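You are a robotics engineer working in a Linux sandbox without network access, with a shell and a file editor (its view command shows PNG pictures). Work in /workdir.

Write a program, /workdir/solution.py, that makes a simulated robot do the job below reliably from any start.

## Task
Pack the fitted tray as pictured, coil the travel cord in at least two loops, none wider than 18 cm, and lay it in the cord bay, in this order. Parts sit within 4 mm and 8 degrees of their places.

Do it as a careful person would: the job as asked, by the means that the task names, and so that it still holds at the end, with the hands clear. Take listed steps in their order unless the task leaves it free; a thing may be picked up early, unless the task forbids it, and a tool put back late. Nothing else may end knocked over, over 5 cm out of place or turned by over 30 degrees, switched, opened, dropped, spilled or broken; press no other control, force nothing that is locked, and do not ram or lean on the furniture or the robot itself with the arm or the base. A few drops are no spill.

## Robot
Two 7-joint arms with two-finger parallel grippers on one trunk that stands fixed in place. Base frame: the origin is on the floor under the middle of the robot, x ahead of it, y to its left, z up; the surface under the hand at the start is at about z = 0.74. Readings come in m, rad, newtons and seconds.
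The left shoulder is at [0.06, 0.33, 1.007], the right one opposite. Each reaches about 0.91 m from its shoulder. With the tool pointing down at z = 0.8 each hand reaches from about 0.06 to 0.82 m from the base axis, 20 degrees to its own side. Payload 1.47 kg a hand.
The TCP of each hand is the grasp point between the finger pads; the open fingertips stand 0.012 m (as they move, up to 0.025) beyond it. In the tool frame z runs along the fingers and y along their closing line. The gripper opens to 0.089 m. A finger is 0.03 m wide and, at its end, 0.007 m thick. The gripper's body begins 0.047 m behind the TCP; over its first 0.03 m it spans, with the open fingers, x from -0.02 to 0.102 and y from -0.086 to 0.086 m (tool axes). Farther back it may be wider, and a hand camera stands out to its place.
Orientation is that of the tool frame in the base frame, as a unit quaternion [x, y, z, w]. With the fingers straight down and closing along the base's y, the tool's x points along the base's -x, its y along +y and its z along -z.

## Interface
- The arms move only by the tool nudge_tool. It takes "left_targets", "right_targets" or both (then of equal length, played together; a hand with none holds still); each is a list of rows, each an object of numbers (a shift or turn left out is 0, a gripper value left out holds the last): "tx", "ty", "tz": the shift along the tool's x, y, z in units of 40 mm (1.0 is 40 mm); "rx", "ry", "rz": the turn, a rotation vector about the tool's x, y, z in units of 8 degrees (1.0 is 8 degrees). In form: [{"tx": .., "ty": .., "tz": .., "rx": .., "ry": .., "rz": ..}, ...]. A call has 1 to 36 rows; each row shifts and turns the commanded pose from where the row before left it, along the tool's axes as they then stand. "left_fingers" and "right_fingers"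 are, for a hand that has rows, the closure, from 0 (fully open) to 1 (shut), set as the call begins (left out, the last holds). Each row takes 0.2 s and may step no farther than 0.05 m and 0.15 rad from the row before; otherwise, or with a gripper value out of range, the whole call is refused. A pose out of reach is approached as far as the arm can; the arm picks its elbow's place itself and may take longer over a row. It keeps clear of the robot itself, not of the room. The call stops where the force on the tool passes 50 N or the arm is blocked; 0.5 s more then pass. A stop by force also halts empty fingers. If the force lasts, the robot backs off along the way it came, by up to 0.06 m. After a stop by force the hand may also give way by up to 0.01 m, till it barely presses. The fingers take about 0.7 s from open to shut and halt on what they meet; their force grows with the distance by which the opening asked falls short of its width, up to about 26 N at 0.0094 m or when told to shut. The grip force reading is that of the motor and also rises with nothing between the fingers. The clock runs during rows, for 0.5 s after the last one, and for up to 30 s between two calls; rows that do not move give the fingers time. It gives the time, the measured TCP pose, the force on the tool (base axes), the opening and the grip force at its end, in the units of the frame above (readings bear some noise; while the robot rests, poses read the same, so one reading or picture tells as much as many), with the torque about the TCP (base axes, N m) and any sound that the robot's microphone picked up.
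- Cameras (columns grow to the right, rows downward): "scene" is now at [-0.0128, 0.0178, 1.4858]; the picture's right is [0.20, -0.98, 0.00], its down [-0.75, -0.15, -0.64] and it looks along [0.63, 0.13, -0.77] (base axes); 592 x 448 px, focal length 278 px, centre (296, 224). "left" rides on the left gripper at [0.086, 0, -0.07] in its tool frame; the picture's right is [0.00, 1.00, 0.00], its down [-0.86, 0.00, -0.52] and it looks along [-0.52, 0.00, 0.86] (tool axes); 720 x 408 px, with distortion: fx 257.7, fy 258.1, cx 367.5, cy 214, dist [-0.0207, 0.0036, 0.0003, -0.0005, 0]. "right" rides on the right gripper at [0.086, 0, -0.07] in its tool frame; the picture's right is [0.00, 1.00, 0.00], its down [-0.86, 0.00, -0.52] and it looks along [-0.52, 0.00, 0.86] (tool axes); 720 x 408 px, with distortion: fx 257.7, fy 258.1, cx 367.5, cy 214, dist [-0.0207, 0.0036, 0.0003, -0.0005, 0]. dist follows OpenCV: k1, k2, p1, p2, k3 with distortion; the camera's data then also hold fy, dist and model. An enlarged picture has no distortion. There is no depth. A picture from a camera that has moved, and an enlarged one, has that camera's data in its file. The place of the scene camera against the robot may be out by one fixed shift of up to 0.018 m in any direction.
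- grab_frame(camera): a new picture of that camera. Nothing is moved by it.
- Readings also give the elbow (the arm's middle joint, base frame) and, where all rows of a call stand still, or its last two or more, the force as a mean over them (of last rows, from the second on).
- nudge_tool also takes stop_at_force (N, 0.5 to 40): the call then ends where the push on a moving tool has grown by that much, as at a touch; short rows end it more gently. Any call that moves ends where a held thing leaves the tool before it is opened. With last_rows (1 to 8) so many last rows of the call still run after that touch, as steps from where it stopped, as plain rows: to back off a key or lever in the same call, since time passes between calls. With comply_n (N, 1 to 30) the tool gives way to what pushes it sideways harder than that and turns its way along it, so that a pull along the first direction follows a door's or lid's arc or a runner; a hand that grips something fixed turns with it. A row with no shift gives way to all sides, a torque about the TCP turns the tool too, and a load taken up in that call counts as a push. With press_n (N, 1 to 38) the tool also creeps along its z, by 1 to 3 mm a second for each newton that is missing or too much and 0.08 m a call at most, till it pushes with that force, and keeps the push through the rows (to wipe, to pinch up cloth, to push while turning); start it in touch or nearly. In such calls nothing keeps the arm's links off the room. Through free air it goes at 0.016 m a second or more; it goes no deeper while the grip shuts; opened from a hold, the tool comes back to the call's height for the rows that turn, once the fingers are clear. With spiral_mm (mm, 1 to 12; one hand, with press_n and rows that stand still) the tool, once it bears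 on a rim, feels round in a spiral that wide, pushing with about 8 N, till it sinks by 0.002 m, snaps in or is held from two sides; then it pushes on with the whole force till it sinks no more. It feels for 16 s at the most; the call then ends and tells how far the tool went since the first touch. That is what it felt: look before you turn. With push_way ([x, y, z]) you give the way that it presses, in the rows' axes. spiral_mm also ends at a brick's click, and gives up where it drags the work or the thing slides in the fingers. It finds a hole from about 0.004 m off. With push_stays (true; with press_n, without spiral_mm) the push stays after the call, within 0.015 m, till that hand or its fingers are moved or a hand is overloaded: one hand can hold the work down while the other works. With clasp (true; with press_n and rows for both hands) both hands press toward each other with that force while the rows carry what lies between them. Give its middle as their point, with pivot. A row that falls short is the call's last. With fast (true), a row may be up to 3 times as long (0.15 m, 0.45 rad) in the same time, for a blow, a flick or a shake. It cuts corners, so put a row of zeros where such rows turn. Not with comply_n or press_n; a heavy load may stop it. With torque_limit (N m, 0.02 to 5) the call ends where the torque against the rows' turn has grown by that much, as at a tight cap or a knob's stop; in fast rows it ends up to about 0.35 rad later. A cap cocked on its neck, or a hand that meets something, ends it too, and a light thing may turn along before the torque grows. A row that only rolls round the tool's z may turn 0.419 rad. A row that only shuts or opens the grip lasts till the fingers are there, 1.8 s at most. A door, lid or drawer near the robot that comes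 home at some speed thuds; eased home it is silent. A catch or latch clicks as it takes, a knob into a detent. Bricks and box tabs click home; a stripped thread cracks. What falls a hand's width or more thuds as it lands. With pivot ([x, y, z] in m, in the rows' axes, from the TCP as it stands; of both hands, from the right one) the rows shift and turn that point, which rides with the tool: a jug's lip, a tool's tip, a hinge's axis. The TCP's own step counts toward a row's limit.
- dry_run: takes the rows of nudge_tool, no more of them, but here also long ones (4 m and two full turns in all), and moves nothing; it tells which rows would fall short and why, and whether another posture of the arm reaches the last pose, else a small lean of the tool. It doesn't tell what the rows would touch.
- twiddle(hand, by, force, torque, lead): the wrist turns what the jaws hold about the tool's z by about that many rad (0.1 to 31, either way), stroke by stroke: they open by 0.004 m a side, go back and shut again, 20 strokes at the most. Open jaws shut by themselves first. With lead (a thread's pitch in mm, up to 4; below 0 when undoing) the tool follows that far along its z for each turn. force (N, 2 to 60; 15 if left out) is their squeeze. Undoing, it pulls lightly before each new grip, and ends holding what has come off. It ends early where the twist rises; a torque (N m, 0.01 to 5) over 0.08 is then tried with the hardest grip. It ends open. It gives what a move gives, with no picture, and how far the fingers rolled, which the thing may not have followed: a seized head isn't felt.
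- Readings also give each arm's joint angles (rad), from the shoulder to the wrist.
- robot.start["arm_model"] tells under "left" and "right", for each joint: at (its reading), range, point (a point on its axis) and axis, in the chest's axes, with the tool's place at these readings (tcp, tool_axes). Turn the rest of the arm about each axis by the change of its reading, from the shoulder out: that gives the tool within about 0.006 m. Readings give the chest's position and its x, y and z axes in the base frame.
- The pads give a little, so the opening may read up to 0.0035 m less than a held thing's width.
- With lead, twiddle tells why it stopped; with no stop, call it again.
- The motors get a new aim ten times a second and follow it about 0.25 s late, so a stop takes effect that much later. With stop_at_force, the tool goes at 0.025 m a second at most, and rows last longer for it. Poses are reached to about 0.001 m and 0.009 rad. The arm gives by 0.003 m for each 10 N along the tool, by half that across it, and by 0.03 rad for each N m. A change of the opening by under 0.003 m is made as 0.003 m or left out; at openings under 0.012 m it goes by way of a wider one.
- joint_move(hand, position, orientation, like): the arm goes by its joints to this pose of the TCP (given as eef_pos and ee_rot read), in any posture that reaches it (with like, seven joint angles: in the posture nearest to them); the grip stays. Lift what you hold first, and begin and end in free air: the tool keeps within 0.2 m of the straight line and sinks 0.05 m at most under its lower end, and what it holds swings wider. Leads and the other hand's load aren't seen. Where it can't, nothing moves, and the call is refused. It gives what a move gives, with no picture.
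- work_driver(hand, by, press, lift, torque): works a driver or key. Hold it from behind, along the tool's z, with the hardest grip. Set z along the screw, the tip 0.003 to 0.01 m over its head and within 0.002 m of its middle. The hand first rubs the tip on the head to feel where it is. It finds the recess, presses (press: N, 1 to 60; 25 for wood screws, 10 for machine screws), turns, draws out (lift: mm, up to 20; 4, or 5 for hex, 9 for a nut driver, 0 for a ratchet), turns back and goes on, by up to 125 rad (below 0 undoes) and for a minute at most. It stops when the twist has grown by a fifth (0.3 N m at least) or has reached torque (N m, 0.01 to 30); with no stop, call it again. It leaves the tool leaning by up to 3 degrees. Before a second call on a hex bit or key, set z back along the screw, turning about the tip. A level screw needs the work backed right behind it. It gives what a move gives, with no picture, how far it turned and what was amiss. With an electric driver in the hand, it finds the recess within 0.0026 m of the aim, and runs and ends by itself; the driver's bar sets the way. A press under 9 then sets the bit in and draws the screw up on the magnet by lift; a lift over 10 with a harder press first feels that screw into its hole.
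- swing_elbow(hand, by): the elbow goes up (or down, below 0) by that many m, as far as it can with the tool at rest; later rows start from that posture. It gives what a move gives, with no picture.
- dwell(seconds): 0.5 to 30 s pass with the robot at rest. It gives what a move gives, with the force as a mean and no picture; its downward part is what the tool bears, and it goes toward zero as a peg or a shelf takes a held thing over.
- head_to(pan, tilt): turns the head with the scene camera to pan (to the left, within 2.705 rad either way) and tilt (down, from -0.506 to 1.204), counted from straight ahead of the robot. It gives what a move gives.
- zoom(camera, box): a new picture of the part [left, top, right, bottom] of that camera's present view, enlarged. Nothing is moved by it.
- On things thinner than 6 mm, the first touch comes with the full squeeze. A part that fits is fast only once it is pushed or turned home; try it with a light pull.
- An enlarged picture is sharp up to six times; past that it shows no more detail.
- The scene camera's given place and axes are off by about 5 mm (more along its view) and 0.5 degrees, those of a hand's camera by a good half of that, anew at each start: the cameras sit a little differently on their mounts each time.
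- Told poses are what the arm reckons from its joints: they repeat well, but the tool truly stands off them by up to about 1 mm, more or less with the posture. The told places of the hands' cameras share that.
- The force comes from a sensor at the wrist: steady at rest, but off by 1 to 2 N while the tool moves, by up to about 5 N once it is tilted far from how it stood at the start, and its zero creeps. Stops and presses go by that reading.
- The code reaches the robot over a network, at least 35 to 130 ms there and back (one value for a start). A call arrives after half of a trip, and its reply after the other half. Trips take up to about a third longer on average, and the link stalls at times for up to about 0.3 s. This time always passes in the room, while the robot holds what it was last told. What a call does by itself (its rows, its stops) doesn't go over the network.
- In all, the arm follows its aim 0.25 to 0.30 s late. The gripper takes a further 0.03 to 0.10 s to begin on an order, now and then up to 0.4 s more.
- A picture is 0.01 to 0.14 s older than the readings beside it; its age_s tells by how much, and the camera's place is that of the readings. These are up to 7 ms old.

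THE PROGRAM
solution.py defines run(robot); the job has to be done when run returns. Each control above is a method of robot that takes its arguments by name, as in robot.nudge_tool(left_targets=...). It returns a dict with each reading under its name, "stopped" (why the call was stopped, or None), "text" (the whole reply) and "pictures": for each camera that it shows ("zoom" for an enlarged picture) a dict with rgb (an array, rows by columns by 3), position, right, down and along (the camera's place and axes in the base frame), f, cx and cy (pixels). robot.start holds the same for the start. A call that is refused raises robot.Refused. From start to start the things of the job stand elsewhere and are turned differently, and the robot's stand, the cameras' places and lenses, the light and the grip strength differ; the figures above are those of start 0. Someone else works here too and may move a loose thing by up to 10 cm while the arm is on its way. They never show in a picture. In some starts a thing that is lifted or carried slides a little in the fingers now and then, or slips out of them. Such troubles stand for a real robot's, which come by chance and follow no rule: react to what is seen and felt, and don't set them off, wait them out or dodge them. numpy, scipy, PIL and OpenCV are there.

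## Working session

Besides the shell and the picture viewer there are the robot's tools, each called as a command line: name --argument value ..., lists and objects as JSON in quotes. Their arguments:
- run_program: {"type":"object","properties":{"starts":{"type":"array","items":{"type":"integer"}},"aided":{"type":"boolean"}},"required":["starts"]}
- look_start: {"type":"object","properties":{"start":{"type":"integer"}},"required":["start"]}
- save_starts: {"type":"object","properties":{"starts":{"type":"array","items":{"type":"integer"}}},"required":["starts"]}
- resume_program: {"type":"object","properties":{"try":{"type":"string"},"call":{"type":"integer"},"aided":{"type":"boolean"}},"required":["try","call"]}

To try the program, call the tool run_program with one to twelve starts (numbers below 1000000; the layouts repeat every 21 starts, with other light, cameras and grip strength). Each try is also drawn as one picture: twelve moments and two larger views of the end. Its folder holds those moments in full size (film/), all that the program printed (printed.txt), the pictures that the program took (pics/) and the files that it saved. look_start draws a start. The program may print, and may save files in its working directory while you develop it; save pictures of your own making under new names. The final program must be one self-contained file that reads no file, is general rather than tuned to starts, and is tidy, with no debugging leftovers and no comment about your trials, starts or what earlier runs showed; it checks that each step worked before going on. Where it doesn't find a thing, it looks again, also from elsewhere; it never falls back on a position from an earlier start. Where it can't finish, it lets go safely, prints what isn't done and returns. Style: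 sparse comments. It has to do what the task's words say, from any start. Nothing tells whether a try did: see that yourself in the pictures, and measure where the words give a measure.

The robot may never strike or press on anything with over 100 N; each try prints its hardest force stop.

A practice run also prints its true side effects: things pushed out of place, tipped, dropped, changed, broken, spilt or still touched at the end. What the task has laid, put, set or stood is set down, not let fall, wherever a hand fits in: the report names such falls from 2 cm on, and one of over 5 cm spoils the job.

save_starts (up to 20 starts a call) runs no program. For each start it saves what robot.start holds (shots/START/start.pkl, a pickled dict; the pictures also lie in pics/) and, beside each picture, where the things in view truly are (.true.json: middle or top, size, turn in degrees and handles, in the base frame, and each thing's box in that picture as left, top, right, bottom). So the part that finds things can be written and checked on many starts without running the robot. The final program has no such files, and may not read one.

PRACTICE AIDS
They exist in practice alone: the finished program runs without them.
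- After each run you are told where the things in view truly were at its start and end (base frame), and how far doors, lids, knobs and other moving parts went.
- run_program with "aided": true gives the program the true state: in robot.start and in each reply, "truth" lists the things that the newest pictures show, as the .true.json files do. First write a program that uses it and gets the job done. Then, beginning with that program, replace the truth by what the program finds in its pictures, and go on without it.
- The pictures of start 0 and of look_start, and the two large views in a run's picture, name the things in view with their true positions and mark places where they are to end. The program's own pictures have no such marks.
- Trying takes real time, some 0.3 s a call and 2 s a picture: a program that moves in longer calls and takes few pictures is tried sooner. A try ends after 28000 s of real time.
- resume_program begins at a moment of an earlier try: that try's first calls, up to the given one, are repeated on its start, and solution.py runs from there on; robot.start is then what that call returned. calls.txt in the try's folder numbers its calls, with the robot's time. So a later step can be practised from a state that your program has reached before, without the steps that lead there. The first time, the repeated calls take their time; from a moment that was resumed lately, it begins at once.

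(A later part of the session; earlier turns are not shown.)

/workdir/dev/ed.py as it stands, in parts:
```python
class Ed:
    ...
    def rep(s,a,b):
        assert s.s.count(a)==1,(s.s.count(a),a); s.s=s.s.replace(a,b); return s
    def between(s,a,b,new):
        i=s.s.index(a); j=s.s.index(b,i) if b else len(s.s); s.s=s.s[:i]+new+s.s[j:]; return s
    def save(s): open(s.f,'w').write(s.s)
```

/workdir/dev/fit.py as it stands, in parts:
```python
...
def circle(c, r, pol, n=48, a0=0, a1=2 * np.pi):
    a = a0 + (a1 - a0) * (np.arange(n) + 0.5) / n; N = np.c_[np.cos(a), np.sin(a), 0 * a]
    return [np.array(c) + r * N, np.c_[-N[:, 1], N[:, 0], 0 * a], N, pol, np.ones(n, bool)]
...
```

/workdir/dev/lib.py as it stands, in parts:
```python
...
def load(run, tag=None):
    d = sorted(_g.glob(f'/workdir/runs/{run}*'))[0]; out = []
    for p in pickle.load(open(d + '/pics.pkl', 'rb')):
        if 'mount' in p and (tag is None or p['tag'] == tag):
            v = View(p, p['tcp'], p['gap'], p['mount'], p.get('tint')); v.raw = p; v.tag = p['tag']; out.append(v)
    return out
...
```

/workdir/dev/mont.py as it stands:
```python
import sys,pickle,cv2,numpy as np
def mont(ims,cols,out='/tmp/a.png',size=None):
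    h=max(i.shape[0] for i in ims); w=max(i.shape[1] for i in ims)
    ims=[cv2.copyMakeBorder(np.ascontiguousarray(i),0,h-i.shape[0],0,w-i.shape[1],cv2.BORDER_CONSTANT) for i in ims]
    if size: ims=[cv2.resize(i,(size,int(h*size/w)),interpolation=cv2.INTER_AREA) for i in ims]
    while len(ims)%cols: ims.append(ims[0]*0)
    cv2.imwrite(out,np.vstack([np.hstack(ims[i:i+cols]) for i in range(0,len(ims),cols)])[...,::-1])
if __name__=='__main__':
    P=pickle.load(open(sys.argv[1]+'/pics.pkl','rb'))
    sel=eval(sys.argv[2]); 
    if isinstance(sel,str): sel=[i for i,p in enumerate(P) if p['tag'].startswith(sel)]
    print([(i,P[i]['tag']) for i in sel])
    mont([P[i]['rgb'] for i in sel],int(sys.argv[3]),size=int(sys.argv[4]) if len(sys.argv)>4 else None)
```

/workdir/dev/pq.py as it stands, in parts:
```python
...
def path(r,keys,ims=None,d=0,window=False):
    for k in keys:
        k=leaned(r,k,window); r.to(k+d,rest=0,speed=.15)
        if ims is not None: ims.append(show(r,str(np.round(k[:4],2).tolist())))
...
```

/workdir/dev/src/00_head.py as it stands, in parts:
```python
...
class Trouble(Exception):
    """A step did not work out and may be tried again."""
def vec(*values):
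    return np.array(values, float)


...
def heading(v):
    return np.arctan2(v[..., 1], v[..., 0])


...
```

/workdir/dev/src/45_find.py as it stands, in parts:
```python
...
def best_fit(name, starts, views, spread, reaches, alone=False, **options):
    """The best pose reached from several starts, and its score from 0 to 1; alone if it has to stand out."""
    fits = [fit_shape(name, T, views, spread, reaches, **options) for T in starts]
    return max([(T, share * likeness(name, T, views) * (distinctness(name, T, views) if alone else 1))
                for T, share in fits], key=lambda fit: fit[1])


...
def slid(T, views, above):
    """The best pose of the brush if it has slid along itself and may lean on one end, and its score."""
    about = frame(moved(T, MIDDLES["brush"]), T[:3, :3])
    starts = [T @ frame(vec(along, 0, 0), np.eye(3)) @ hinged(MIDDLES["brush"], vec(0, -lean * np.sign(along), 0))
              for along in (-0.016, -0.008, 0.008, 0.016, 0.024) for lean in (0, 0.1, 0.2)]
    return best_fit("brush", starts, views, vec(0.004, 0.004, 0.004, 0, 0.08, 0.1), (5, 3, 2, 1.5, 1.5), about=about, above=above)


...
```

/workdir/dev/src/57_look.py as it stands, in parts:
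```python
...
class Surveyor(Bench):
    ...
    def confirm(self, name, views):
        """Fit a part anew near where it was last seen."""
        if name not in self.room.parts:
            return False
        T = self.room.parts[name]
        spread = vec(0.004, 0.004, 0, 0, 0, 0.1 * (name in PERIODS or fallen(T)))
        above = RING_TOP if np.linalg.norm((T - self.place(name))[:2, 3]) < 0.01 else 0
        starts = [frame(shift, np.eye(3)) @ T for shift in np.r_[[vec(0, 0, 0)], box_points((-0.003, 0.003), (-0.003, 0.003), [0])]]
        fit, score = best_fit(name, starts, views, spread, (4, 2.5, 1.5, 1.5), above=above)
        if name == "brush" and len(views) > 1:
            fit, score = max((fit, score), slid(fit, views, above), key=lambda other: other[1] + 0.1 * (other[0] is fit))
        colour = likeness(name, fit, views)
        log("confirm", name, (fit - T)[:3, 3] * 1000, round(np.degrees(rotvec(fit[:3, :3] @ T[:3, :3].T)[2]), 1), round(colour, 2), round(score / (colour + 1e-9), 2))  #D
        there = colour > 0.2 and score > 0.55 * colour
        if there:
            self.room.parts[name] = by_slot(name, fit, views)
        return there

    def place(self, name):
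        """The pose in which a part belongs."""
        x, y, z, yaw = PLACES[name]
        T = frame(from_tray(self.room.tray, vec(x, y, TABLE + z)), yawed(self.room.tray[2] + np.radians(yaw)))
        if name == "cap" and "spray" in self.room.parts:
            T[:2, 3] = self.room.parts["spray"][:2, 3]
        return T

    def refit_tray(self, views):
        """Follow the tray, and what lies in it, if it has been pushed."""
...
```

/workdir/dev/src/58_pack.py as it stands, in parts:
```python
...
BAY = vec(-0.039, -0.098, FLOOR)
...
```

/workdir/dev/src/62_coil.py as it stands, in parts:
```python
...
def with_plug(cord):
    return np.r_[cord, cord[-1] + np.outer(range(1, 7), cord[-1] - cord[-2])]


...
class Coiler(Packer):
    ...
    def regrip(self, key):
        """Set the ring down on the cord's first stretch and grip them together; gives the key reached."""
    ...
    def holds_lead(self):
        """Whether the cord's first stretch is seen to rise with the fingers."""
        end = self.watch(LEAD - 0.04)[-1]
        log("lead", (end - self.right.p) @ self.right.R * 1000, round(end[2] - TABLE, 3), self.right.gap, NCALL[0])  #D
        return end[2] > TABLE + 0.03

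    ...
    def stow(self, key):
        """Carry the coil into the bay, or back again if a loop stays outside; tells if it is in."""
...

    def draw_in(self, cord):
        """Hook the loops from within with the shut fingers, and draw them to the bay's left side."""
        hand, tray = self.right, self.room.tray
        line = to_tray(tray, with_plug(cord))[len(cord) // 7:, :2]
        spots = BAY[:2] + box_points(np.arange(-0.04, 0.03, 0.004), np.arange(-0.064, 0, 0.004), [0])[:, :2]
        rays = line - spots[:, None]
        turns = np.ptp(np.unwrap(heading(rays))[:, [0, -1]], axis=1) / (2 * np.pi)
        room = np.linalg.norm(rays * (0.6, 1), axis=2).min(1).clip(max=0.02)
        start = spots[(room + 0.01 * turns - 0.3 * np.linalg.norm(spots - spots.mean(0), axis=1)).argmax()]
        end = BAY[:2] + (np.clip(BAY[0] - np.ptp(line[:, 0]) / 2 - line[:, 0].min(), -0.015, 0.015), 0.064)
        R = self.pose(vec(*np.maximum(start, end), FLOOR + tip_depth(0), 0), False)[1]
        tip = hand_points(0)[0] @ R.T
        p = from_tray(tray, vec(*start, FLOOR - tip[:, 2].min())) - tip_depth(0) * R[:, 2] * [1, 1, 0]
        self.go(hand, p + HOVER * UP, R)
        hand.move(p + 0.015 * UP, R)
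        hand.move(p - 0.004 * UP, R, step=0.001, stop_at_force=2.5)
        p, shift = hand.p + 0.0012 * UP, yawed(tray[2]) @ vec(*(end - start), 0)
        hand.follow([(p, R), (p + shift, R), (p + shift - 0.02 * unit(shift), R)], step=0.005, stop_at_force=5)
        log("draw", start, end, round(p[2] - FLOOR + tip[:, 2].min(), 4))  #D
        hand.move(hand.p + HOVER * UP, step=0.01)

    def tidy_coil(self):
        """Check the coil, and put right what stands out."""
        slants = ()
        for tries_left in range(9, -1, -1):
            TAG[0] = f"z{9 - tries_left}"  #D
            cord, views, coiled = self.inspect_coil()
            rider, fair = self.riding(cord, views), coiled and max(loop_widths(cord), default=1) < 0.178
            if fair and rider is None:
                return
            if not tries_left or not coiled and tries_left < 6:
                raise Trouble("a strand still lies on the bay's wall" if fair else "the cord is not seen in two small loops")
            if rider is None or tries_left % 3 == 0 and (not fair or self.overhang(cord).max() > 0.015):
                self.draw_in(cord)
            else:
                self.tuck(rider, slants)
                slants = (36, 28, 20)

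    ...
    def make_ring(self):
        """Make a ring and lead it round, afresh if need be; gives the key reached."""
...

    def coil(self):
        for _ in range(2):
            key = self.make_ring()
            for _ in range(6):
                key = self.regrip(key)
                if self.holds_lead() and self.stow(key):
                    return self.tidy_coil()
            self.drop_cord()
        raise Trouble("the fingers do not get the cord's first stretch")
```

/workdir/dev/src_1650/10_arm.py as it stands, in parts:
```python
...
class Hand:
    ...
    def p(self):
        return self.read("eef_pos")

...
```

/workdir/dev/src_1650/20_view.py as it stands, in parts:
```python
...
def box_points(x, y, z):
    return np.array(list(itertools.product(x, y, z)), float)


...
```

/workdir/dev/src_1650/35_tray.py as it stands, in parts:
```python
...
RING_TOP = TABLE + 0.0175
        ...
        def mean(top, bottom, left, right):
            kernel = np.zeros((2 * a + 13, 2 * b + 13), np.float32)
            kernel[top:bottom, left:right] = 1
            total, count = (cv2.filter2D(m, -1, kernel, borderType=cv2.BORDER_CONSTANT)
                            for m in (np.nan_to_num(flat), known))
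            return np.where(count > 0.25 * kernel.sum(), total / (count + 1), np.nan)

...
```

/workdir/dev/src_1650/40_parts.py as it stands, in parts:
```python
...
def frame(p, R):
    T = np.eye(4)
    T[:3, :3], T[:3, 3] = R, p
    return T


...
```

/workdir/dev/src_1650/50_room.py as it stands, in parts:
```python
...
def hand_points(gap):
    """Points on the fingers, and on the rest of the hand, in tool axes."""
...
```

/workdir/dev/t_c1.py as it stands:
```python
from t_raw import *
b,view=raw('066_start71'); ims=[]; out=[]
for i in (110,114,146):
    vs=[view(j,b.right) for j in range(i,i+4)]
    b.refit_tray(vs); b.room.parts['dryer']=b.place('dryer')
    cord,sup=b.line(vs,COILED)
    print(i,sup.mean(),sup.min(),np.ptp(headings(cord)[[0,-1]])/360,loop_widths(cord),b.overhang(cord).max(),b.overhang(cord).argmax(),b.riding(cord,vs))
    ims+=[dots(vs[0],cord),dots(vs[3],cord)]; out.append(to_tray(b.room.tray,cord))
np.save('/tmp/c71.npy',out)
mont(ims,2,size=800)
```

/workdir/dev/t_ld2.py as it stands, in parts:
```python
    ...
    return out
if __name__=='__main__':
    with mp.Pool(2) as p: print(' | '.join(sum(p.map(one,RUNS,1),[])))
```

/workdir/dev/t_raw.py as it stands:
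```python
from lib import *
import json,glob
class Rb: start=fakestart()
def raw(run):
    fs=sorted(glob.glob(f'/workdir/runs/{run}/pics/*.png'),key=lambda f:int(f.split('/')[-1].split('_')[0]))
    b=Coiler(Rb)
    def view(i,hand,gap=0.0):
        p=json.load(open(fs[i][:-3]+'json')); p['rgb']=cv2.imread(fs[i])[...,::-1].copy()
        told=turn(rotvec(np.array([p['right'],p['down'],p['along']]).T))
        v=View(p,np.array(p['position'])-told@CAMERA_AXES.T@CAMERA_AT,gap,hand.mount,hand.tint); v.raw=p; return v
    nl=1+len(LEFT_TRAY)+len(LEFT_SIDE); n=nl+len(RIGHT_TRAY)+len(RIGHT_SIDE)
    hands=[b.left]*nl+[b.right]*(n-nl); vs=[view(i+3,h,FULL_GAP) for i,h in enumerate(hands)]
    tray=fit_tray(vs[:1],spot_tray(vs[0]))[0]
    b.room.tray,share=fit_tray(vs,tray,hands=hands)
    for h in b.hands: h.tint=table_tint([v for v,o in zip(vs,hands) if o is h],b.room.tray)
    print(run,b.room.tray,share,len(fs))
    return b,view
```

```bash
cd /workdir; cat > dev/t_b2.py <<'E'
from t_raw import *
import sys
from multiprocessing import Pool
def one(s):
    try:
        b,view=raw(f'066_start{s}')
        vs=[view(i,b.right) for i in (-5,-4)]+[view(i,b.left,.04) for i in (-3,-2,-1)]
        b.refit_tray(vs); T=b.place('brush'); out=[]
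        for sub in (vs,vs[:2],vs[2:4],vs[3:]):
            starts = [frame(shift, np.eye(3)) @ T for shift in np.r_[[vec(0, 0, 0)], box_points((-0.003, 0.003), (-0.003, 0.003), [0])]]
            fit, score = best_fit('brush', starts, sub, vec(0.004, 0.004, 0, 0, 0, 0.1), (4, 2.5, 1.5, 1.5), above=RING_TOP)
            t=time.time(); f2,s2=slid(fit,sub,RING_TOP)
            out.append(f'{score:.2f}/{s2:.2f}({time.time()-t:.1f}s)')
        return s,out
    except Exception as e: return s,repr(e)
if __name__=='__main__':
    with Pool(4) as p:
        for r in p.map(one,[70,72,73,74,75,76,77,78,80,81]): print(r)
E
nproc; time python3 dev/t_b2.py 2>&1 | grep -v "^066\|refit"; cat dev/lib.py; ls runs | tail -60 | tr '\n' ' '
```

```text
2
(70, ['0.72/0.71(1.1s)', '0.77/0.68(0.5s)', '0.76/0.71(0.5s)', '0.67/0.89(0.5s)'])
(72, ['0.69/0.60(1.2s)', '0.79/0.81(0.4s)', '0.58/0.59(0.5s)', '0.83/0.73(0.6s)'])
(73, ['0.65/0.62(1.1s)', '0.72/0.68(0.4s)', '0.60/0.56(0.5s)', '0.72/0.71(0.5s)'])
(74, ['0.44/0.61(1.2s)', '0.43/0.75(0.5s)', '0.45/0.56(0.4s)', '0.50/0.74(0.5s)'])
(75, ['0.63/0.59(1.2s)', '0.85/0.78(0.5s)', '0.67/0.63(0.3s)', '0.79/0.74(0.5s)'])
(76, ['0.65/0.64(1.2s)', '0.81/0.72(0.5s)', '0.75/0.73(0.5s)', '0.73/0.69(0.6s)'])
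(77, ['0.79/0.77(1.3s)', '0.85/0.79(0.5s)', '0.83/0.73(0.5s)', '0.82/0.76(0.6s)'])
(78, ['0.70/0.68(1.3s)', '0.72/0.77(0.5s)', '0.75/0.72(0.5s)', '0.67/0.70(0.5s)'])
(80, ['0.56/0.50(0.6s)', '0.73/0.69(0.2s)', '0.54/0.52(0.2s)', '0.75/0.71(0.2s)'])
(81, ['0.67/0.58(0.5s)', '0.79/0.75(0.2s)', '0.60/0.59(0.2s)', '0.79/0.75(0.2s)'])
import glob as _g, os as _o
for _f in sorted(_g.glob('/workdir/dev/src/*.py')): exec(compile(open(_f).read(), _f, 'exec'))
import pickle, time, sys
from mont import mont
np.set_printoptions(precision=4, suppress=True, linewidth=200)
def load(run, tag=None):
    d = sorted(_g.glob(f'/workdir/runs/{run}*'))[0]; out = []
    for p in pickle.load(open(d + '/pics.pkl', 'rb')):
        if 'mount' in p and (tag is None or p['tag'] == tag):
            v = View(p, p['tcp'], p['gap'], p['mount'], p.get('tint')); v.raw = p; v.tag = p['tag']; out.append(v)
    return out
def dots(v, X, col=(255, 0, 0), im=None, r=1.2):
    im = np.ascontiguousarray(v.raw['rgb']).copy() if im is None else im
    for u in v.project(np.reshape(X, (-1, 3))):
        if np.abs(u).max() < 5e3: cv2.circle(im, tuple(np.round(u * 16).astype(int)), int(r * 16), col, -1, cv2.LINE_AA, 4)
    return im
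def fakestart():
    return pickle.load(open('/workdir/shots/0/start.pkl', 'rb'))
def log(*a): pass
059_start55 059_start61 059_start63 059_start64 059_start65 059_start66 059_start67 059_start68 059_start69 060_start45 061_start45 062_start45 063_start37 063_start43 063_start44 063_start45 063_start46 063_start50 063_start52 063_start54 063_start61 063_start63 063_start67 063_start69 064_start37 064_start43 064_start44 064_start45 064_start46 064_start50 064_start52 064_start54 064_start61 064_start63 064_start67 064_start69 065_start100 065_start101 065_start102 065_start103 065_start104 065_start105 065_start106 065_start107 065_start108 065_start109 065_start110 065_start111 066_start70 066_start71 066_start72 066_start73 066_start74 066_start75 066_start76 066_start77 066_start78 066_start79 066_start80 066_start81 
real	0m18.936s
user	0m35.729s
sys	0m0.859s
```

```bash
cd /workdir; grep -n "def seated" -A16 dev/src/58_pack.py; grep -n "confirm(" dev/src/*.py; grep -h "confirm brush" runs/065_start10[0-3]/printed.txt | head -30; sed -n 1,25p dev/t_p.py; grep -n "def log" -B2 -A8 dev/src/*.py | head -40
```

```text
203:    def seated(self, name):
204-        T, place = self.room.parts[name], self.place(name)
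205-        off = moved(T, MIDDLES[name]) - moved(place, MIDDLES[name])
206-        twist = wrap(spin_of(T[:3, :3] @ place[:3, :3].T), PERIODS[name]) if name in PERIODS else 0
207-        log("seated?", name, off * 1000, round(np.degrees(twist), 1))  #D
208-        return np.linalg.norm(off) < 0.0045 and abs(twist) < np.radians(5.5) and T[2, 2] > np.cos(np.radians(7))
209-
210-    def pick(self, name, plan):
211-        """Close the hand on the part; gives the part's pose in the tool's axes."""
212-        hand, parts = plan.hand, self.room.parts
213-        tool, before = parts[name] @ plan.grip, parts[name]
214-        self.go(hand, tool[:3, 3] + HOVER * UP, tool[:3, :3])
215-        hand.fingers(plan.width + OPENING)
216-        view = hand.look(moved(before, MIDDLES[name]), 0.2)
217-        if not self.confirm(name, [view]) or np.abs(parts[name] - before)[:3, 3].max() > 0.006:
218-            raise Trouble(f"the {name} has been moved")
219-        tool = parts[name] @ plan.grip
dev/src/57_look.py:105:    def confirm(self, name, views):
dev/src/57_look.py:157:            if self.confirm(name, views) or self.search(name, views):
dev/src/57_look.py:166:            if not self.confirm(name, views):
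dev/src/57_look.py:172:        if not self.confirm(name, views):
dev/src/58_pack.py:217:        if not self.confirm(name, [view]) or np.abs(parts[name] - before)[:3, 3].max() > 0.006:
dev/src/58_pack.py:361:            if not (self.confirm(name, views) and self.seated(name)):
import sys; sys.path.insert(0,'/workdir/dev')
from lib import *
ims=[]
for item in sys.argv[1].split():
    run,idx=item.split(':'); vs=load(run)
    for i in eval('['+idx+']'):
        im=np.ascontiguousarray(vs[i].raw['rgb']).copy(); cv2.putText(im,f'{run[-2:]} {i}',(5,25),0,.8,(255,0,0),2); ims.append(im)
mont(ims,int(sys.argv[2]),size=int(sys.argv[3]))
```

```bash
cd /workdir; sed -i 's|out.append(f.{score:.2f}/{s2:.2f}({time.time()-t:.1f}s).)|L=np.linalg.solve(fit,f2); out.append(f"{score:.2f}/{s2:.2f} {((moved(L,MIDDLES['"'brush'"'])-MIDDLES['"'brush'"'])*1000).round().astype(int)} {np.degrees(rotvec(L[:3,:3]))[1]:.0f}")|' dev/t_b2.py; python3 dev/t_b2.py 2>&1 | grep -v "^066\|refit"
```

```text
(70, ['0.72/0.71 [6 0 0] -1', '0.77/0.68 [-6 -1  1] 7', '0.76/0.71 [11  1 -1] -2', '0.67/0.89 [ 7  1 -1] -0'])
(72, ['0.69/0.60 [ 5 -1  2] 1', '0.79/0.81 [-5  0  1] 2', '0.58/0.59 [-7  0  0] 0', '0.83/0.73 [-6  0  0] 2'])
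(73, ['0.65/0.62 [-6  2 -3] -1', '0.72/0.68 [-5  1 -1] -0', '0.60/0.56 [-6  1 -1] 4', '0.72/0.71 [-7  1 -1] -0'])
(74, ['0.44/0.61 [ 8  0 -1] -12', '0.43/0.75 [11 -1  1] -11', '0.45/0.56 [22  2 -1] -10', '0.50/0.74 [14  1 -1] -11'])
(75, ['0.63/0.59 [-6  0  0] -0', '0.85/0.78 [-7  0  1] -0', '0.67/0.63 [ 9  1 -1] -2', '0.79/0.74 [-8  1 -2] -2'])
(76, ['0.65/0.64 [-6  2 -3] -0', '0.81/0.72 [ 3 -1  2] -0', '0.75/0.73 [-7  2 -4] 5', '0.73/0.69 [-7  0  0] 0'])
(77, ['0.79/0.77 [6 0 0] 0', '0.85/0.79 [-7  0 -1] 7', '0.83/0.73 [-7  0  0] -0', '0.82/0.76 [ 7  1 -1] 0'])
(78, ['0.70/0.68 [-7  0 -1] -1', '0.72/0.77 [-6  2 -3] 6', '0.75/0.72 [6 0 0] 0', '0.67/0.70 [ 6  1 -1] 0'])
(80, ['0.56/0.50 [-7  0  1] 0', '0.73/0.69 [-5  1 -2] 8', '0.54/0.52 [15  0  0] 0', '0.75/0.71 [-6  1 -1] 2'])
(81, ['0.67/0.58 [9 0 0] 1', '0.79/0.75 [-7  1 -2] 2', '0.60/0.59 [8 0 0] 1', '0.79/0.75 [4 0 1] -1'])
```

```bash
cd /workdir; cat > /tmp/e1.py <<'E'
import sys; sys.path.insert(0,'/workdir/dev')
from ed import Ed
Ed('57_look.py').rep('''            fit, score = max((fit, score), slid(fit, views, above), key=lambda other: other[1] + 0.1 * (other[0] is fit))
''','''            other, rating = slid(fit, views, above)
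            if rating > score + 0.1 and other[:3, 2] @ fit[:3, 2] < np.cos(np.radians(7)):
                fit, score = other, rating
''').save()
e=Ed('62_coil.py')
e.between('    def coil(self):',None,'''    def coil(self):
        key = self.make_ring()
        for tries_left in range(6, -1, -1):
            key = self.regrip(key)
            if (self.holds_lead() or not tries_left) and self.stow(key):
                return self.tidy_coil()
        raise Trouble("a loop of the cord does not follow into the bay")
''').save()
E
python3 /tmp/e1.py; sed -n 150,190p dev/src/57_look.py; sed -n 205,336p dev/src/58_pack.py; grep -n "def fallen" -A4 dev/src/*.py; grep -n "def loop_widths" -A22 dev/src/60_trace.py; grep -n "^BAY" dev/src/*.py; python3 dev/t_c1.py
```

```text
    def beside_tray(self, points):
        return to_tray(self.room.tray, points)[..., 1] < -TRAY_HALF[1]

    def review_loose(self):
        """Look again at everything to the right of the tray."""
        room = self.room
        views = self.tour(self.right, room.tray, RIGHT_SIDE)
        room.carve(views, self.beside_tray(CELLS))
        for name in [name for name, T in room.parts.items() if self.beside_tray(T[:3, 3])]:
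            if self.confirm(name, views) or self.search(name, views):
                room.forget(name)

    def review(self, name):
        """Look again at a part that is on or near the tray."""
        room = self.room
        middle = moved(room.parts[name], MIDDLES[name])
        if middle[1] > room.tray[1] + 0.2:
            views = self.tour(self.left, room.tray, LEFT_SIDE)
            if not self.confirm(name, views):
                self.search(name, views)
            return
        views = self.tour(self.left if middle[1] > room.tray[1] else self.right, middle, ROUND, 0.25)
        if room.on_tray(middle):
            self.refit_tray(views)
        if not self.confirm(name, views):
            self.upset.add(name)

    def locate(self, name):
        """The present pose of a part, from new pictures."""
        room = self.room
        if name in room.parts and name not in self.upset:
            self.review_loose() if self.beside_tray(room.parts[name][:3, 3]) else self.review(name)
        if name in room.parts and name in self.upset:
            self.examine(name)
        for hand, stops in ((self.right, RIGHT_SIDE), (self.right, RIGHT_TRAY), (self.right, FRONT), (self.left, LEFT_SIDE)):
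            if name not in room.parts and self.search(name, self.tour(hand, room.tray, stops)) and name in self.upset:
                self.examine(name)
        if name not in room.parts:
            self.upset.add(name)
            raise Trouble(f"the {name} is nowhere to be seen")
        return room.parts[name]
        off = moved(T, MIDDLES[name]) - moved(place, MIDDLES[name])
        twist = wrap(spin_of(T[:3, :3] @ place[:3, :3].T), PERIODS[name]) if name in PERIODS else 0
        log("seated?", name, off * 1000, round(np.degrees(twist), 1))  #D
        return np.linalg.norm(off) < 0.0045 and abs(twist) < np.radians(5.5) and T[2, 2] > np.cos(np.radians(7))

    def pick(self, name, plan):
        """Close the hand on the part; gives the part's pose in the tool's axes."""
        hand, parts = plan.hand, self.room.parts
        tool, before = parts[name] @ plan.grip, parts[name]
        self.go(hand, tool[:3, 3] + HOVER * UP, tool[:3, :3])
        hand.fingers(plan.width + OPENING)
        view = hand.look(moved(before, MIDDLES[name]), 0.2)
        if not self.confirm(name, [view]) or np.abs(parts[name] - before)[:3, 3].max() > 0.006:
            raise Trouble(f"the {name} has been moved")
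        tool = parts[name] @ plan.grip
        p, R = tool[:3, 3], tool[:3, :3]
        near = p - 0.015 * R[:, 2]
        hand.move(vec(*near[:2], hand.p[2]), R)
        if hand.follow([(near, R), (p, R)], stop_at_force=6):
            self.upset.add(name)
            hand.move(hand.p + HOVER * UP)
            raise Trouble(f"the fingers met something beside the {name}")
        hand.fingers(0)
        log("gripped", name, hand.side, round(hand.gap, 4), plan.width, (hand.p - p) * 1000, hand.read("gripper_force"))  #D
        if not 0.62 * plan.width < hand.gap < plan.width + 0.004:
            self.upset.add(name)
            self.release(hand, plan.width + OPENING)
            raise Trouble(f"the grip on the {name} is wrong")
        held = np.linalg.solve(frame(hand.p, hand.R), parts[name])
        held[1, 3] = np.linalg.inv(plan.grip)[1, 3]
        return held

    def release(self, hand, gap):
        hand.fingers(gap)
        back = hand.p - 0.015 * hand.R[:, 2]
        hand.follow([(back, hand.R), (back + (HOVER - 0.015) * UP, hand.R)])

    def in_hand(self, name, hand, poses):
        """The held part's pose in the tool's axes, fitted to a new picture from each of these."""
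        tool = frame(hand.p, hand.R)
        view = hand.look(moved(tool @ poses[0], MIDDLES[name]), 0.16)
        T, _ = best_fit(name, [tool @ T for T in poses], [view], vec(0.004, 0.001, 0.004, 0, 0.1, 0), (5, 3, 2, 1.5, 1.5), about=tool)
        log("in hand", (np.linalg.solve(tool, T) - poses[0])[:3, 3] * 1000, np.degrees(rotvec(tool[:3, :3].T @ T[:3, :3] @ poses[0][:3, :3].T)[1]).round(1), round(_, 2))  #D
        return np.linalg.solve(tool, T)

    def carry(self, name, hand, poses, **options):
        """Move with a part in the hand, and notice if it is lost."""
        parts = self.room.parts
        held = np.linalg.solve(frame(hand.p, hand.R), parts[name])
        stop = hand.follow(poses, **options)
        parts[name] = frame(hand.p, hand.R) @ held
        if hand.gap < 0.004 or "left the tool" in (stop or ""):
            log("LOST", name, stop, hand.gap, parts[name][:3, 3])  #D
            middle = moved(parts[name], MIDDLES[name])
            parts[name] = grounded(name, parts[name][:3, :3], vec(*middle[:2], FLOOR if self.room.on_tray(middle) else TABLE))
            self.upset.add(name)
            hand.move(hand.p + HOVER * UP)
            raise Trouble(f"the {name} slipped out of the fingers")
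        return stop

    def convey(self, name, hand, route):
        """Carry a part along its route till it is held up or slides to a thinner place; gives the way come, if so."""
        gap, stage = hand.gap, 2 if name == "spray" else len(route)
        for i in range(0, len(route), stage):
            stop = self.carry(name, hand, route[i:i + stage])
            if stop or hand.gap < gap - 0.005:
                log("SLID", name, stop, hand.gap)  #D
                return route[:i + 1 + np.argmin([np.linalg.norm(p - hand.p) for p, _ in route[i:i + stage]])]
        return None

    def set_down(self, name, plan, held):
        """Lower the part by touch; where it bears on a rim, try a little to the side. Tells if it went down."""
        hand, tools = plan.hand, laying(name, plan, held)
        p, R, high = tools[0][:3, 3], tools[0][:3, :3], []
        for shift in FEELING[:1] if name in SAGS else [*FEELING, None]:
            at = p + (FEELING[np.argmin(np.array(high) - 0.002 * (np.arange(len(high)) == 0))] if shift is None else shift)
            self.carry(name, hand, [(vec(*at[:2], max(hand.p[2] + 0.004 * bool(high), p[2] + 0.02)), R), (at + 0.02 * UP, R)], stop_at_force=6)
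            self.carry(name, hand, [(at - 0.004 * UP, R)], step=0.002, stop_at_force=4)
            high.append(hand.p[2] - p[2])
            log("down", len(tools), (hand.p - p) * 1000, hand.read("wrist_force"))  #D
            if high[-1] < 0.0055:
                break
        if name in SAGS and high[-1] < 0.025 and (len(tools) > 1 or high[-1] > 0.002):
            self.carry(name, hand, [(T[:3, 3], T[:3, :3]) for T in tools], step=0.003, stop_at_force=12)
            high.append(hand.p[2] - tools[-1][2, 3])
            log("laid", (hand.p - tools[-1][:3, 3]) * 1000, hand.read("wrist_force"))  #D
        if high[-1] > 0.0105:
            return False
        if name == "cap" and plan.goal[2, 3] > RIM:
            for force in (16, 24):
                self.carry(name, hand, [(hand.p - 0.012 * UP, R)], step=0.001, stop_at_force=force)
                log("push", force, (hand.p - p) * 1000, hand.read("wrist_force"))  #D
                if hand.p[2] - p[2] < high[-1] - 0.0011:
                    break
            hand.move(vec(*at[:2], hand.p[2] + 0.0005), R)
        return True

    def transfer(self, name, plan):
        """Take a part to the plan's goal, or else back to where it was."""
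        hand, parts = plan.hand, self.room.parts
        held = self.pick(name, plan)
        start, before, first = (hand.p, hand.R), parts[name], self.in_hand(name, hand, [held])
        route = self.route(name, plan, frame(*start), plan.goal @ np.linalg.inv(held)) or plan.route
        route = route[:1] + route[1::2] + route[-1:]
        back = self.convey(name, hand, route)
        log("carried", "lift", round(max(p[2] for p, _ in route) - start[0][2], 3), round(hand.gap, 4), hand.read("wrist_force"))  #D
        if not back:
            second = self.in_hand(name, hand, sagged(name, first, 8))
            slide = second @ np.linalg.inv(first)
            if np.abs(second - first)[:3, 3].max() > 0.0035 or np.linalg.norm(rotvec(slide[:3, :3])) > 0.08:
                held = slide @ held
            if not self.set_down(name, plan, held) and self.room.on_tray(plan.goal[:3, 3]):
                back = route
        if back:
            self.carry(name, hand, [(p + 0.02 * UP, R) for p, R in back[::-1]])
            self.carry(name, hand, [start], step=0.004, stop_at_force=9 if name in SAGS else 4)
        if back or fallen(before):
            self.upset.add(name)
        parts[name] = before if back else plan.goal
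        if name == "dryer" and not back:
            self.detour = []
        self.release(hand, plan.width + 0.008)
        if back:
            self.refit_tray(self.tour(self.right, self.room.tray, RIGHT_TRAY))
            raise Trouble(f"the {name} had to be put back")

    def traps_cord(self):
        """Whether the cord crosses the tray's rim beside the dryer, as it does if it runs under it."""
        views = self.tour(self.left, moved(self.room.parts["dryer"], MIDDLES["dryer"]), ROUND, 0.25)
        under = covered(views, from_tray(self.room.tray, CRADLE_RIM), self.others(None))
        log("traps?", np.flatnonzero(under).tolist())  #D
        return under.sum() > 2
dev/src/45_find.py:148:def fallen(T):
dev/src/45_find.py-149-    return T[2, 2] < 0.85
dev/src/45_find.py-150-
dev/src/45_find.py-151-
dev/src/45_find.py-152-def find(name, views, spots, fall=None):
--
dev/src/58_pack.py:179:    def fallen_plans(self, name, T):
dev/src/58_pack.py-180-        """Plans that turn a fallen part toward upright on the bare table, or else lay it there for a better grip."""
dev/src/58_pack.py-181-        spots = np.r_[[moved(T, MIDDLES[name])], from_tray(self.room.tray, SPARE_SPOTS)] * [1, 1, 0] + TABLE * UP
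dev/src/58_pack.py-182-        spots = spots[self.room.relief(name).at(spots, 0.04) < TABLE + 0.001]
dev/src/58_pack.py-183-        spots = spots[np.argsort(np.linalg.norm(spots - T[:3, 3], axis=1))[:3]]
76:def loop_widths(cord):
77-    """The widths of the whole turns that the cord makes round its middle, counted back from its end."""
78-    angle = np.unwrap(heading(cord - cord[len(cord) // 5:].mean(0)))
79-    turns = np.abs(angle - angle[-1]) // (2 * np.pi)
80-    loops = [cord[turns == n, :2] for n in range(int(turns.max()))]
81-    return [np.linalg.norm(loop[:, None] - loop, axis=2).max() for loop in loops]
82-
83-
dev/src/58_pack.py:7:BAY = vec(-0.039, -0.098, FLOOR)
dev/src/58_pack.py:8:BAY_HALF = vec(0.080, 0.084)
dev/src/62_coil.py:19:BAY_RIM = resample(vec((-0.124, -0.01, RIM), (-0.124, -0.187, RIM), (0.046, -0.187, RIM), (0.046, -0.01, RIM)), 0.002)
066_start71 [ 0.6257  0.06   -0.0015] 0.9087158329035585 150
110 0.7866084998304194 0.39011502265930176 2.205887511253668 [np.float64(0.16943306428058802), np.float64(0.17188634572103914)] 0.025104697420898894 73 Rider(point=array([ 0.6249, -0.1474,  0.7956]), heading=np.float64(362.5927200981061), opening=0.026, outside=array([[ 0.5711, -0.1254,  0.7956],
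       [ 0.5788, -0.1314,  0.7978],
       [ 0.5871, -0.1369,  0.7989],
       [ 0.5959, -0.1417,  0.7989],
       [ 0.6053, -0.1448,  0.7978],
       [ 0.615 , -0.147 ,  0.7967],
       [ 0.6249, -0.1474,  0.7956],
       [ 0.6348, -0.1461,  0.7945],
       [ 0.6442, -0.143 ,  0.7934],
       [ 0.6528, -0.1384,  0.7913],
       [ 0.6602, -0.1324,  0.788 ],
       [ 0.6664, -0.1253,  0.7848],
       [ 0.6712, -0.1172,  0.7815],
       [ 0.6745, -0.1083,  0.7783],
       [ 0.6762, -0.099 ,  0.775 ],
       [ 0.6744, -0.0894,  0.7729]]), lift=0.004)
114 0.8189085418527776 0.4114862084388733 2.220211456131939 [np.float64(0.17069885072567764), np.float64(0.19209891447853772)] 0.0004509269964271395 35 None
146 0.8077505826950073 0.48956298828125 2.2058875112536693 [np.float64(0.16907690098247033), np.float64(0.18900880319599686)] 0.0 0 None
```

```bash
cd /workdir; python3 - <<'E'
import numpy as np, cv2
c=np.load('/tmp/c71.npy'); ims=[]
for L in c:
    im=np.full((560,520,3),255,np.uint8); f=lambda p:(int(260-(p[1]+.09)*2000),int(280-(p[0]+.04)*2000))
    cv2.rectangle(im,f((-.119,-.182)),f((.041,-.014)),(0,160,0),1)
    for i,p in enumerate(L): cv2.circle(im,f(p),3,(int(255-i*2.3),0,int(i*2.3)),-1)
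    ims.append(im)
cv2.imwrite('/tmp/b.png',np.hstack(ims))
E
```

```text
(no output)
```

View /tmp/b.png

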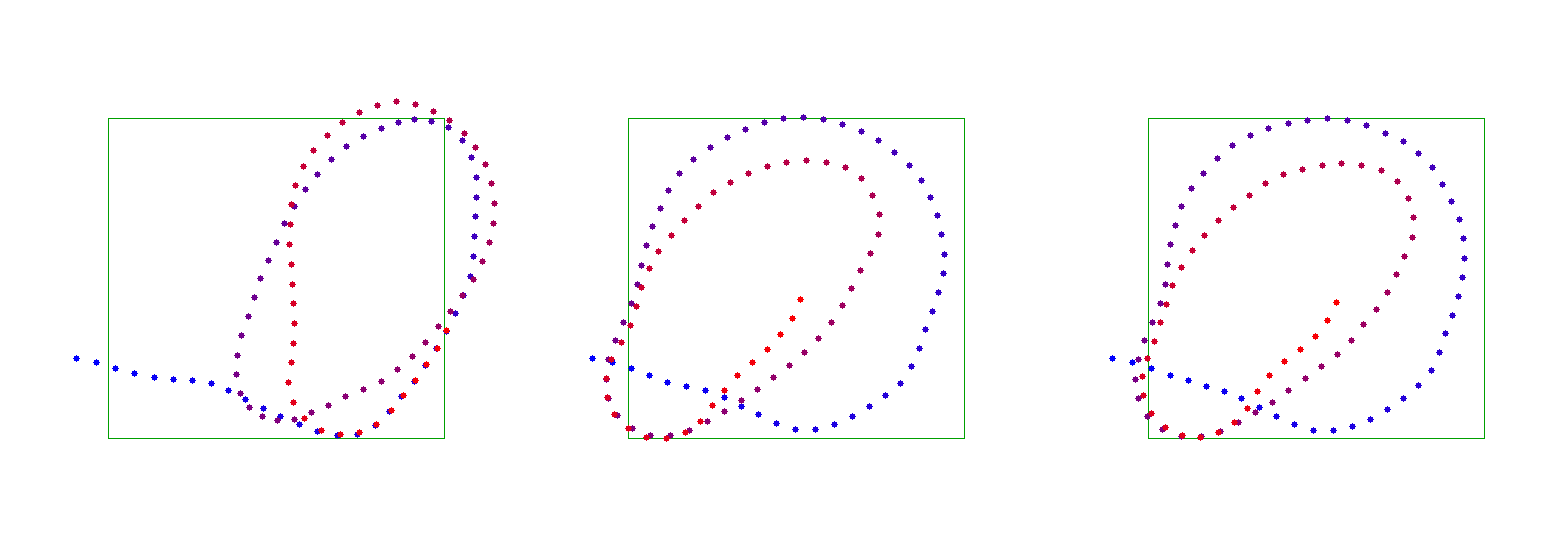

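View /tmp/a.png

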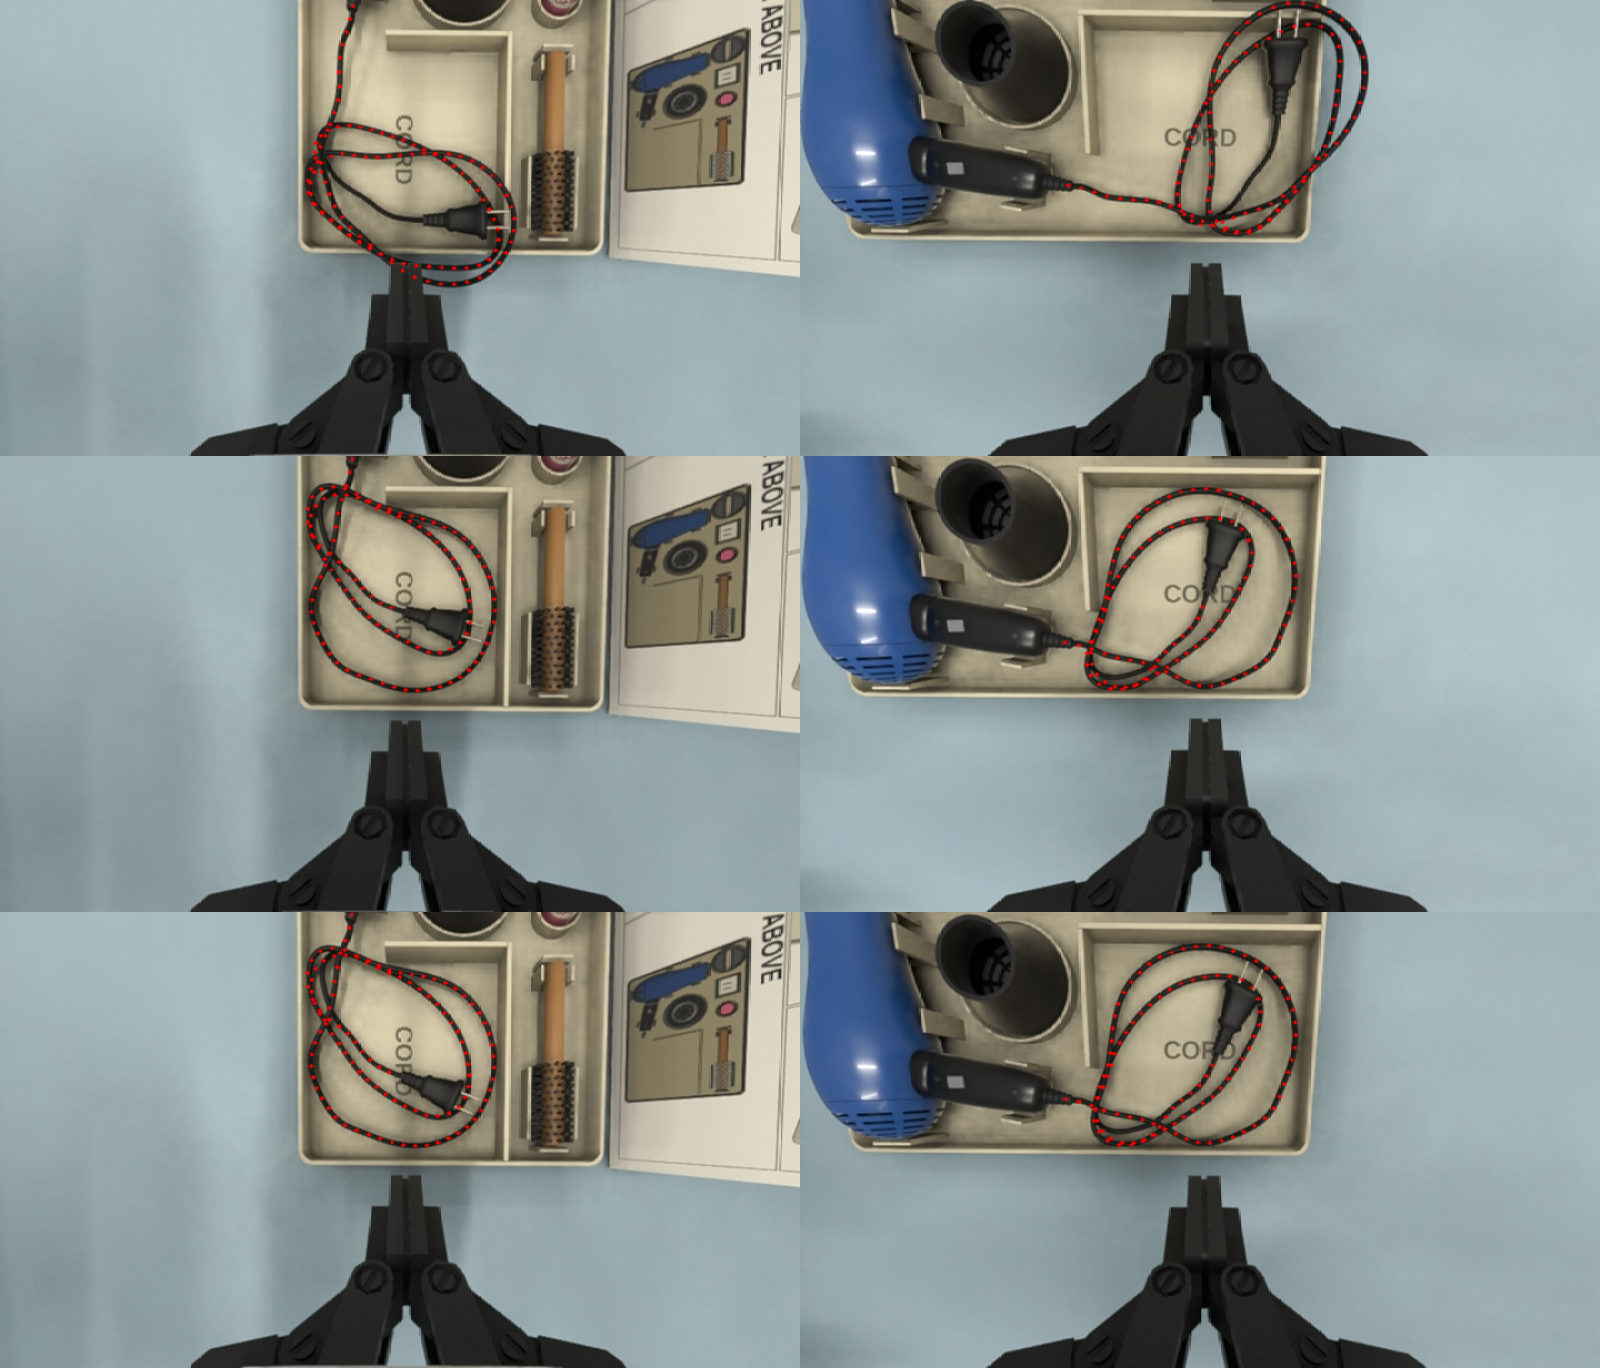

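```bash
cd /workdir; cat > /tmp/t.py <<'E'
import sys; sys.path.insert(0,'/workdir/dev')
from lib import *
for cord in np.load('/tmp/c71.npy'):
    line = with_plug(cord)[len(cord) // 7:, :2]
    spots = BAY[:2] + box_points(np.arange(-0.04, 0.03, 0.004), np.arange(-0.064, 0, 0.004), [0])[:, :2]
    rays = line - spots[:, None]
    turns = np.ptp(np.unwrap(heading(rays))[:, [0, -1]], axis=1) / (2 * np.pi)
    room = np.linalg.norm(rays * (0.6, 1), axis=2).min(1).clip(max=0.02)
    for aim_ in (spots.mean(0), BAY[:2]+(-.03,-.03)):
        i=(room + 0.01 * turns - 0.3 * np.linalg.norm(spots - aim_, axis=1)).argmax()
        print(spots[i]-BAY[:2],room[i],turns[i],line.mean(0)-BAY[:2])
print(hand_points(0)[0].min(0),hand_points(0)[0].max(0))
E
python3 /tmp/t.py
```

```text
[-0.008 -0.036] 0.02 2.3061228486442076 [ 0.0002 -0.0512]
[-0.028 -0.032] 0.019013405536649833 2.317132435523456 [ 0.0002 -0.0512]
[ 0.028 -0.004] 0.011591885893736616 2.3036937301485807 [-0.0026  0.0173]
[-0.028 -0.04 ] 0.018391143652786157 0.5476846885258887 [-0.0026  0.0173]
[ 0.024 -0.004] 0.01913647640139471 2.269735391600534 [-0.0033  0.0123]
[ 0.024 -0.004] 0.01913647640139471 2.269735391600534 [-0.0033  0.0123]
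[-0.014  -0.014  -0.0318] [0.014  0.014  0.0242]
```

```bash
cd /workdir; cat > /tmp/e2.py <<'E'
import sys; sys.path.insert(0,'/workdir/dev')
from ed import Ed
e=Ed('62_coil.py')
e.rep('''    def draw_in(self, cord):
        """Hook the loops from within with the shut fingers, and draw them to the bay's left side."""
''','''    def draw_in(self, cord, inside):
        """Hook the loops from within with the shut fingers and draw them left, or to the near right corner to round them."""
''')
e.rep('''        spots = BAY[:2] + box_points(np.arange(-0.04, 0.03, 0.004), np.arange(-0.064, 0, 0.004), [0])[:, :2]
''','''        rounding = inside and line[:, 1].mean() > BAY[1]
        spots = BAY[:2] + box_points(np.arange(-0.04, -0.005 if rounding else 0.03, 0.004), np.arange(-0.064, 0, 0.004), [0])[:, :2]
''')
e.rep('''        end = BAY[:2] + (np.clip(BAY[0] - np.ptp(line[:, 0]) / 2 - line[:, 0].min(), -0.015, 0.015), 0.064)
''','''        centring = np.clip(BAY[0] - np.ptp(line[:, 0]) / 2 - line[:, 0].min(), -0.015, 0.015)
        end = BAY[:2] + ((-0.05, -0.06) if rounding else (centring, 0.064))
''')
e.rep("self.draw_in(cord)\n","self.draw_in(cord, coiled and rider is None)\n")
e.save()
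E
python3 /tmp/e2.py; python3 dev/final.py; python3 -c "import solution"; diff dev/final_066.py solution.py
```

```text
2149 lines, longest 145
750a751,758
> def slid(T, views, above):
>     """The best pose of the brush if it has slid along itself and may lean on one end, and its score."""
>     about = frame(moved(T, MIDDLES["brush"]), T[:3, :3])
>     starts = [T @ frame(vec(along, 0, 0), np.eye(3)) @ hinged(MIDDLES["brush"], vec(0, -lean * np.sign(along), 0))
>               for along in (-0.016, -0.008, 0.008, 0.016, 0.024) for lean in (0, 0.1, 0.2)]
>     return best_fit("brush", starts, views, vec(0.004, 0.004, 0.004, 0, 0.08, 0.1), (5, 3, 2, 1.5, 1.5), about=about, above=above)
> 
> 
1100a1109,1112
>         if name == "brush" and len(views) > 1:
>             other, rating = slid(fit, views, above)
>             if rating > score + 0.1 and other[:3, 2] @ fit[:3, 2] < np.cos(np.radians(7)):
>                 fit, score = other, rating
1532,1533c1544,1545
< # the worth of a broad black patch, and its box in the tray's frame.
< Search = collections.namedtuple("Search", "beam grain curl weight dark patch box")
---
> # the worth of a broad black patch, its box in the tray's frame, and how low it goes within the tray.
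> Search = collections.namedtuple("Search", "beam grain curl weight dark patch box floor", defaults=[FLOOR])
1535c1547
< LIFTED = LOOSE._replace(beam=2500, weight=0.2, box=vec((-0.5, -0.9, 0), (0.3, 0.5, 0.83)))
---
> LIFTED = LOOSE._replace(beam=2500, weight=0.2, box=vec((-0.5, -0.9, 0), (0.3, 0.5, 0.83)), floor=RIM - 0.002)
1573c1585
<         height = at[..., 2] - np.where((np.abs(at[..., :2]) < TRAY_HALF).all(-1), FLOOR, TABLE) - 0.0025
---
>         height = at[..., 2] - np.where((np.abs(at[..., :2]) < TRAY_HALF).all(-1), search.floor, TABLE) - 0.0025
2043,2044c2055,2056
<     def draw_in(self, cord):
<         """Hook the loops from within with the shut fingers, and draw them to the bay's left side."""
---
>     def draw_in(self, cord, inside):
>         """Hook the loops from within with the shut fingers and draw them left, or to the near right corner to round them."""
2047c2059,2060
<         spots = BAY[:2] + box_points(np.arange(-0.04, 0.03, 0.004), np.arange(-0.064, 0, 0.004), [0])[:, :2]
---
>         rounding = inside and line[:, 1].mean() > BAY[1]
>         spots = BAY[:2] + box_points(np.arange(-0.04, -0.005 if rounding else 0.03, 0.004), np.arange(-0.064, 0, 0.004), [0])[:, :2]
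2052c2065,2066
<         end = BAY[:2] + (np.clip(BAY[0] - np.ptp(line[:, 0]) / 2 - line[:, 0].min(), -0.015, 0.015), 0.064)
---
>         centring = np.clip(BAY[0] - np.ptp(line[:, 0]) / 2 - line[:, 0].min(), -0.015, 0.015)
>         end = BAY[:2] + ((-0.05, -0.06) if rounding else (centring, 0.064))
2074c2088
<                 self.draw_in(cord)
---
>                 self.draw_in(cord, coiled and rider is None)
2101,2108c2115,2120
<         for _ in range(2):
<             key = self.make_ring()
<             for _ in range(6):
<                 key = self.regrip(key)
<                 if self.holds_lead() and self.stow(key):
<                     return self.tidy_coil()
<             self.drop_cord()
<         raise Trouble("the fingers do not get the cord's first stretch")
---
>         key = self.make_ring()
>         for tries_left in range(6, -1, -1):
>             key = self.regrip(key)
>             if (self.holds_lead() or not tries_left) and self.stow(key):
>                 return self.tidy_coil()
>         raise Trouble("a loop of the cord does not follow into the bay")
```

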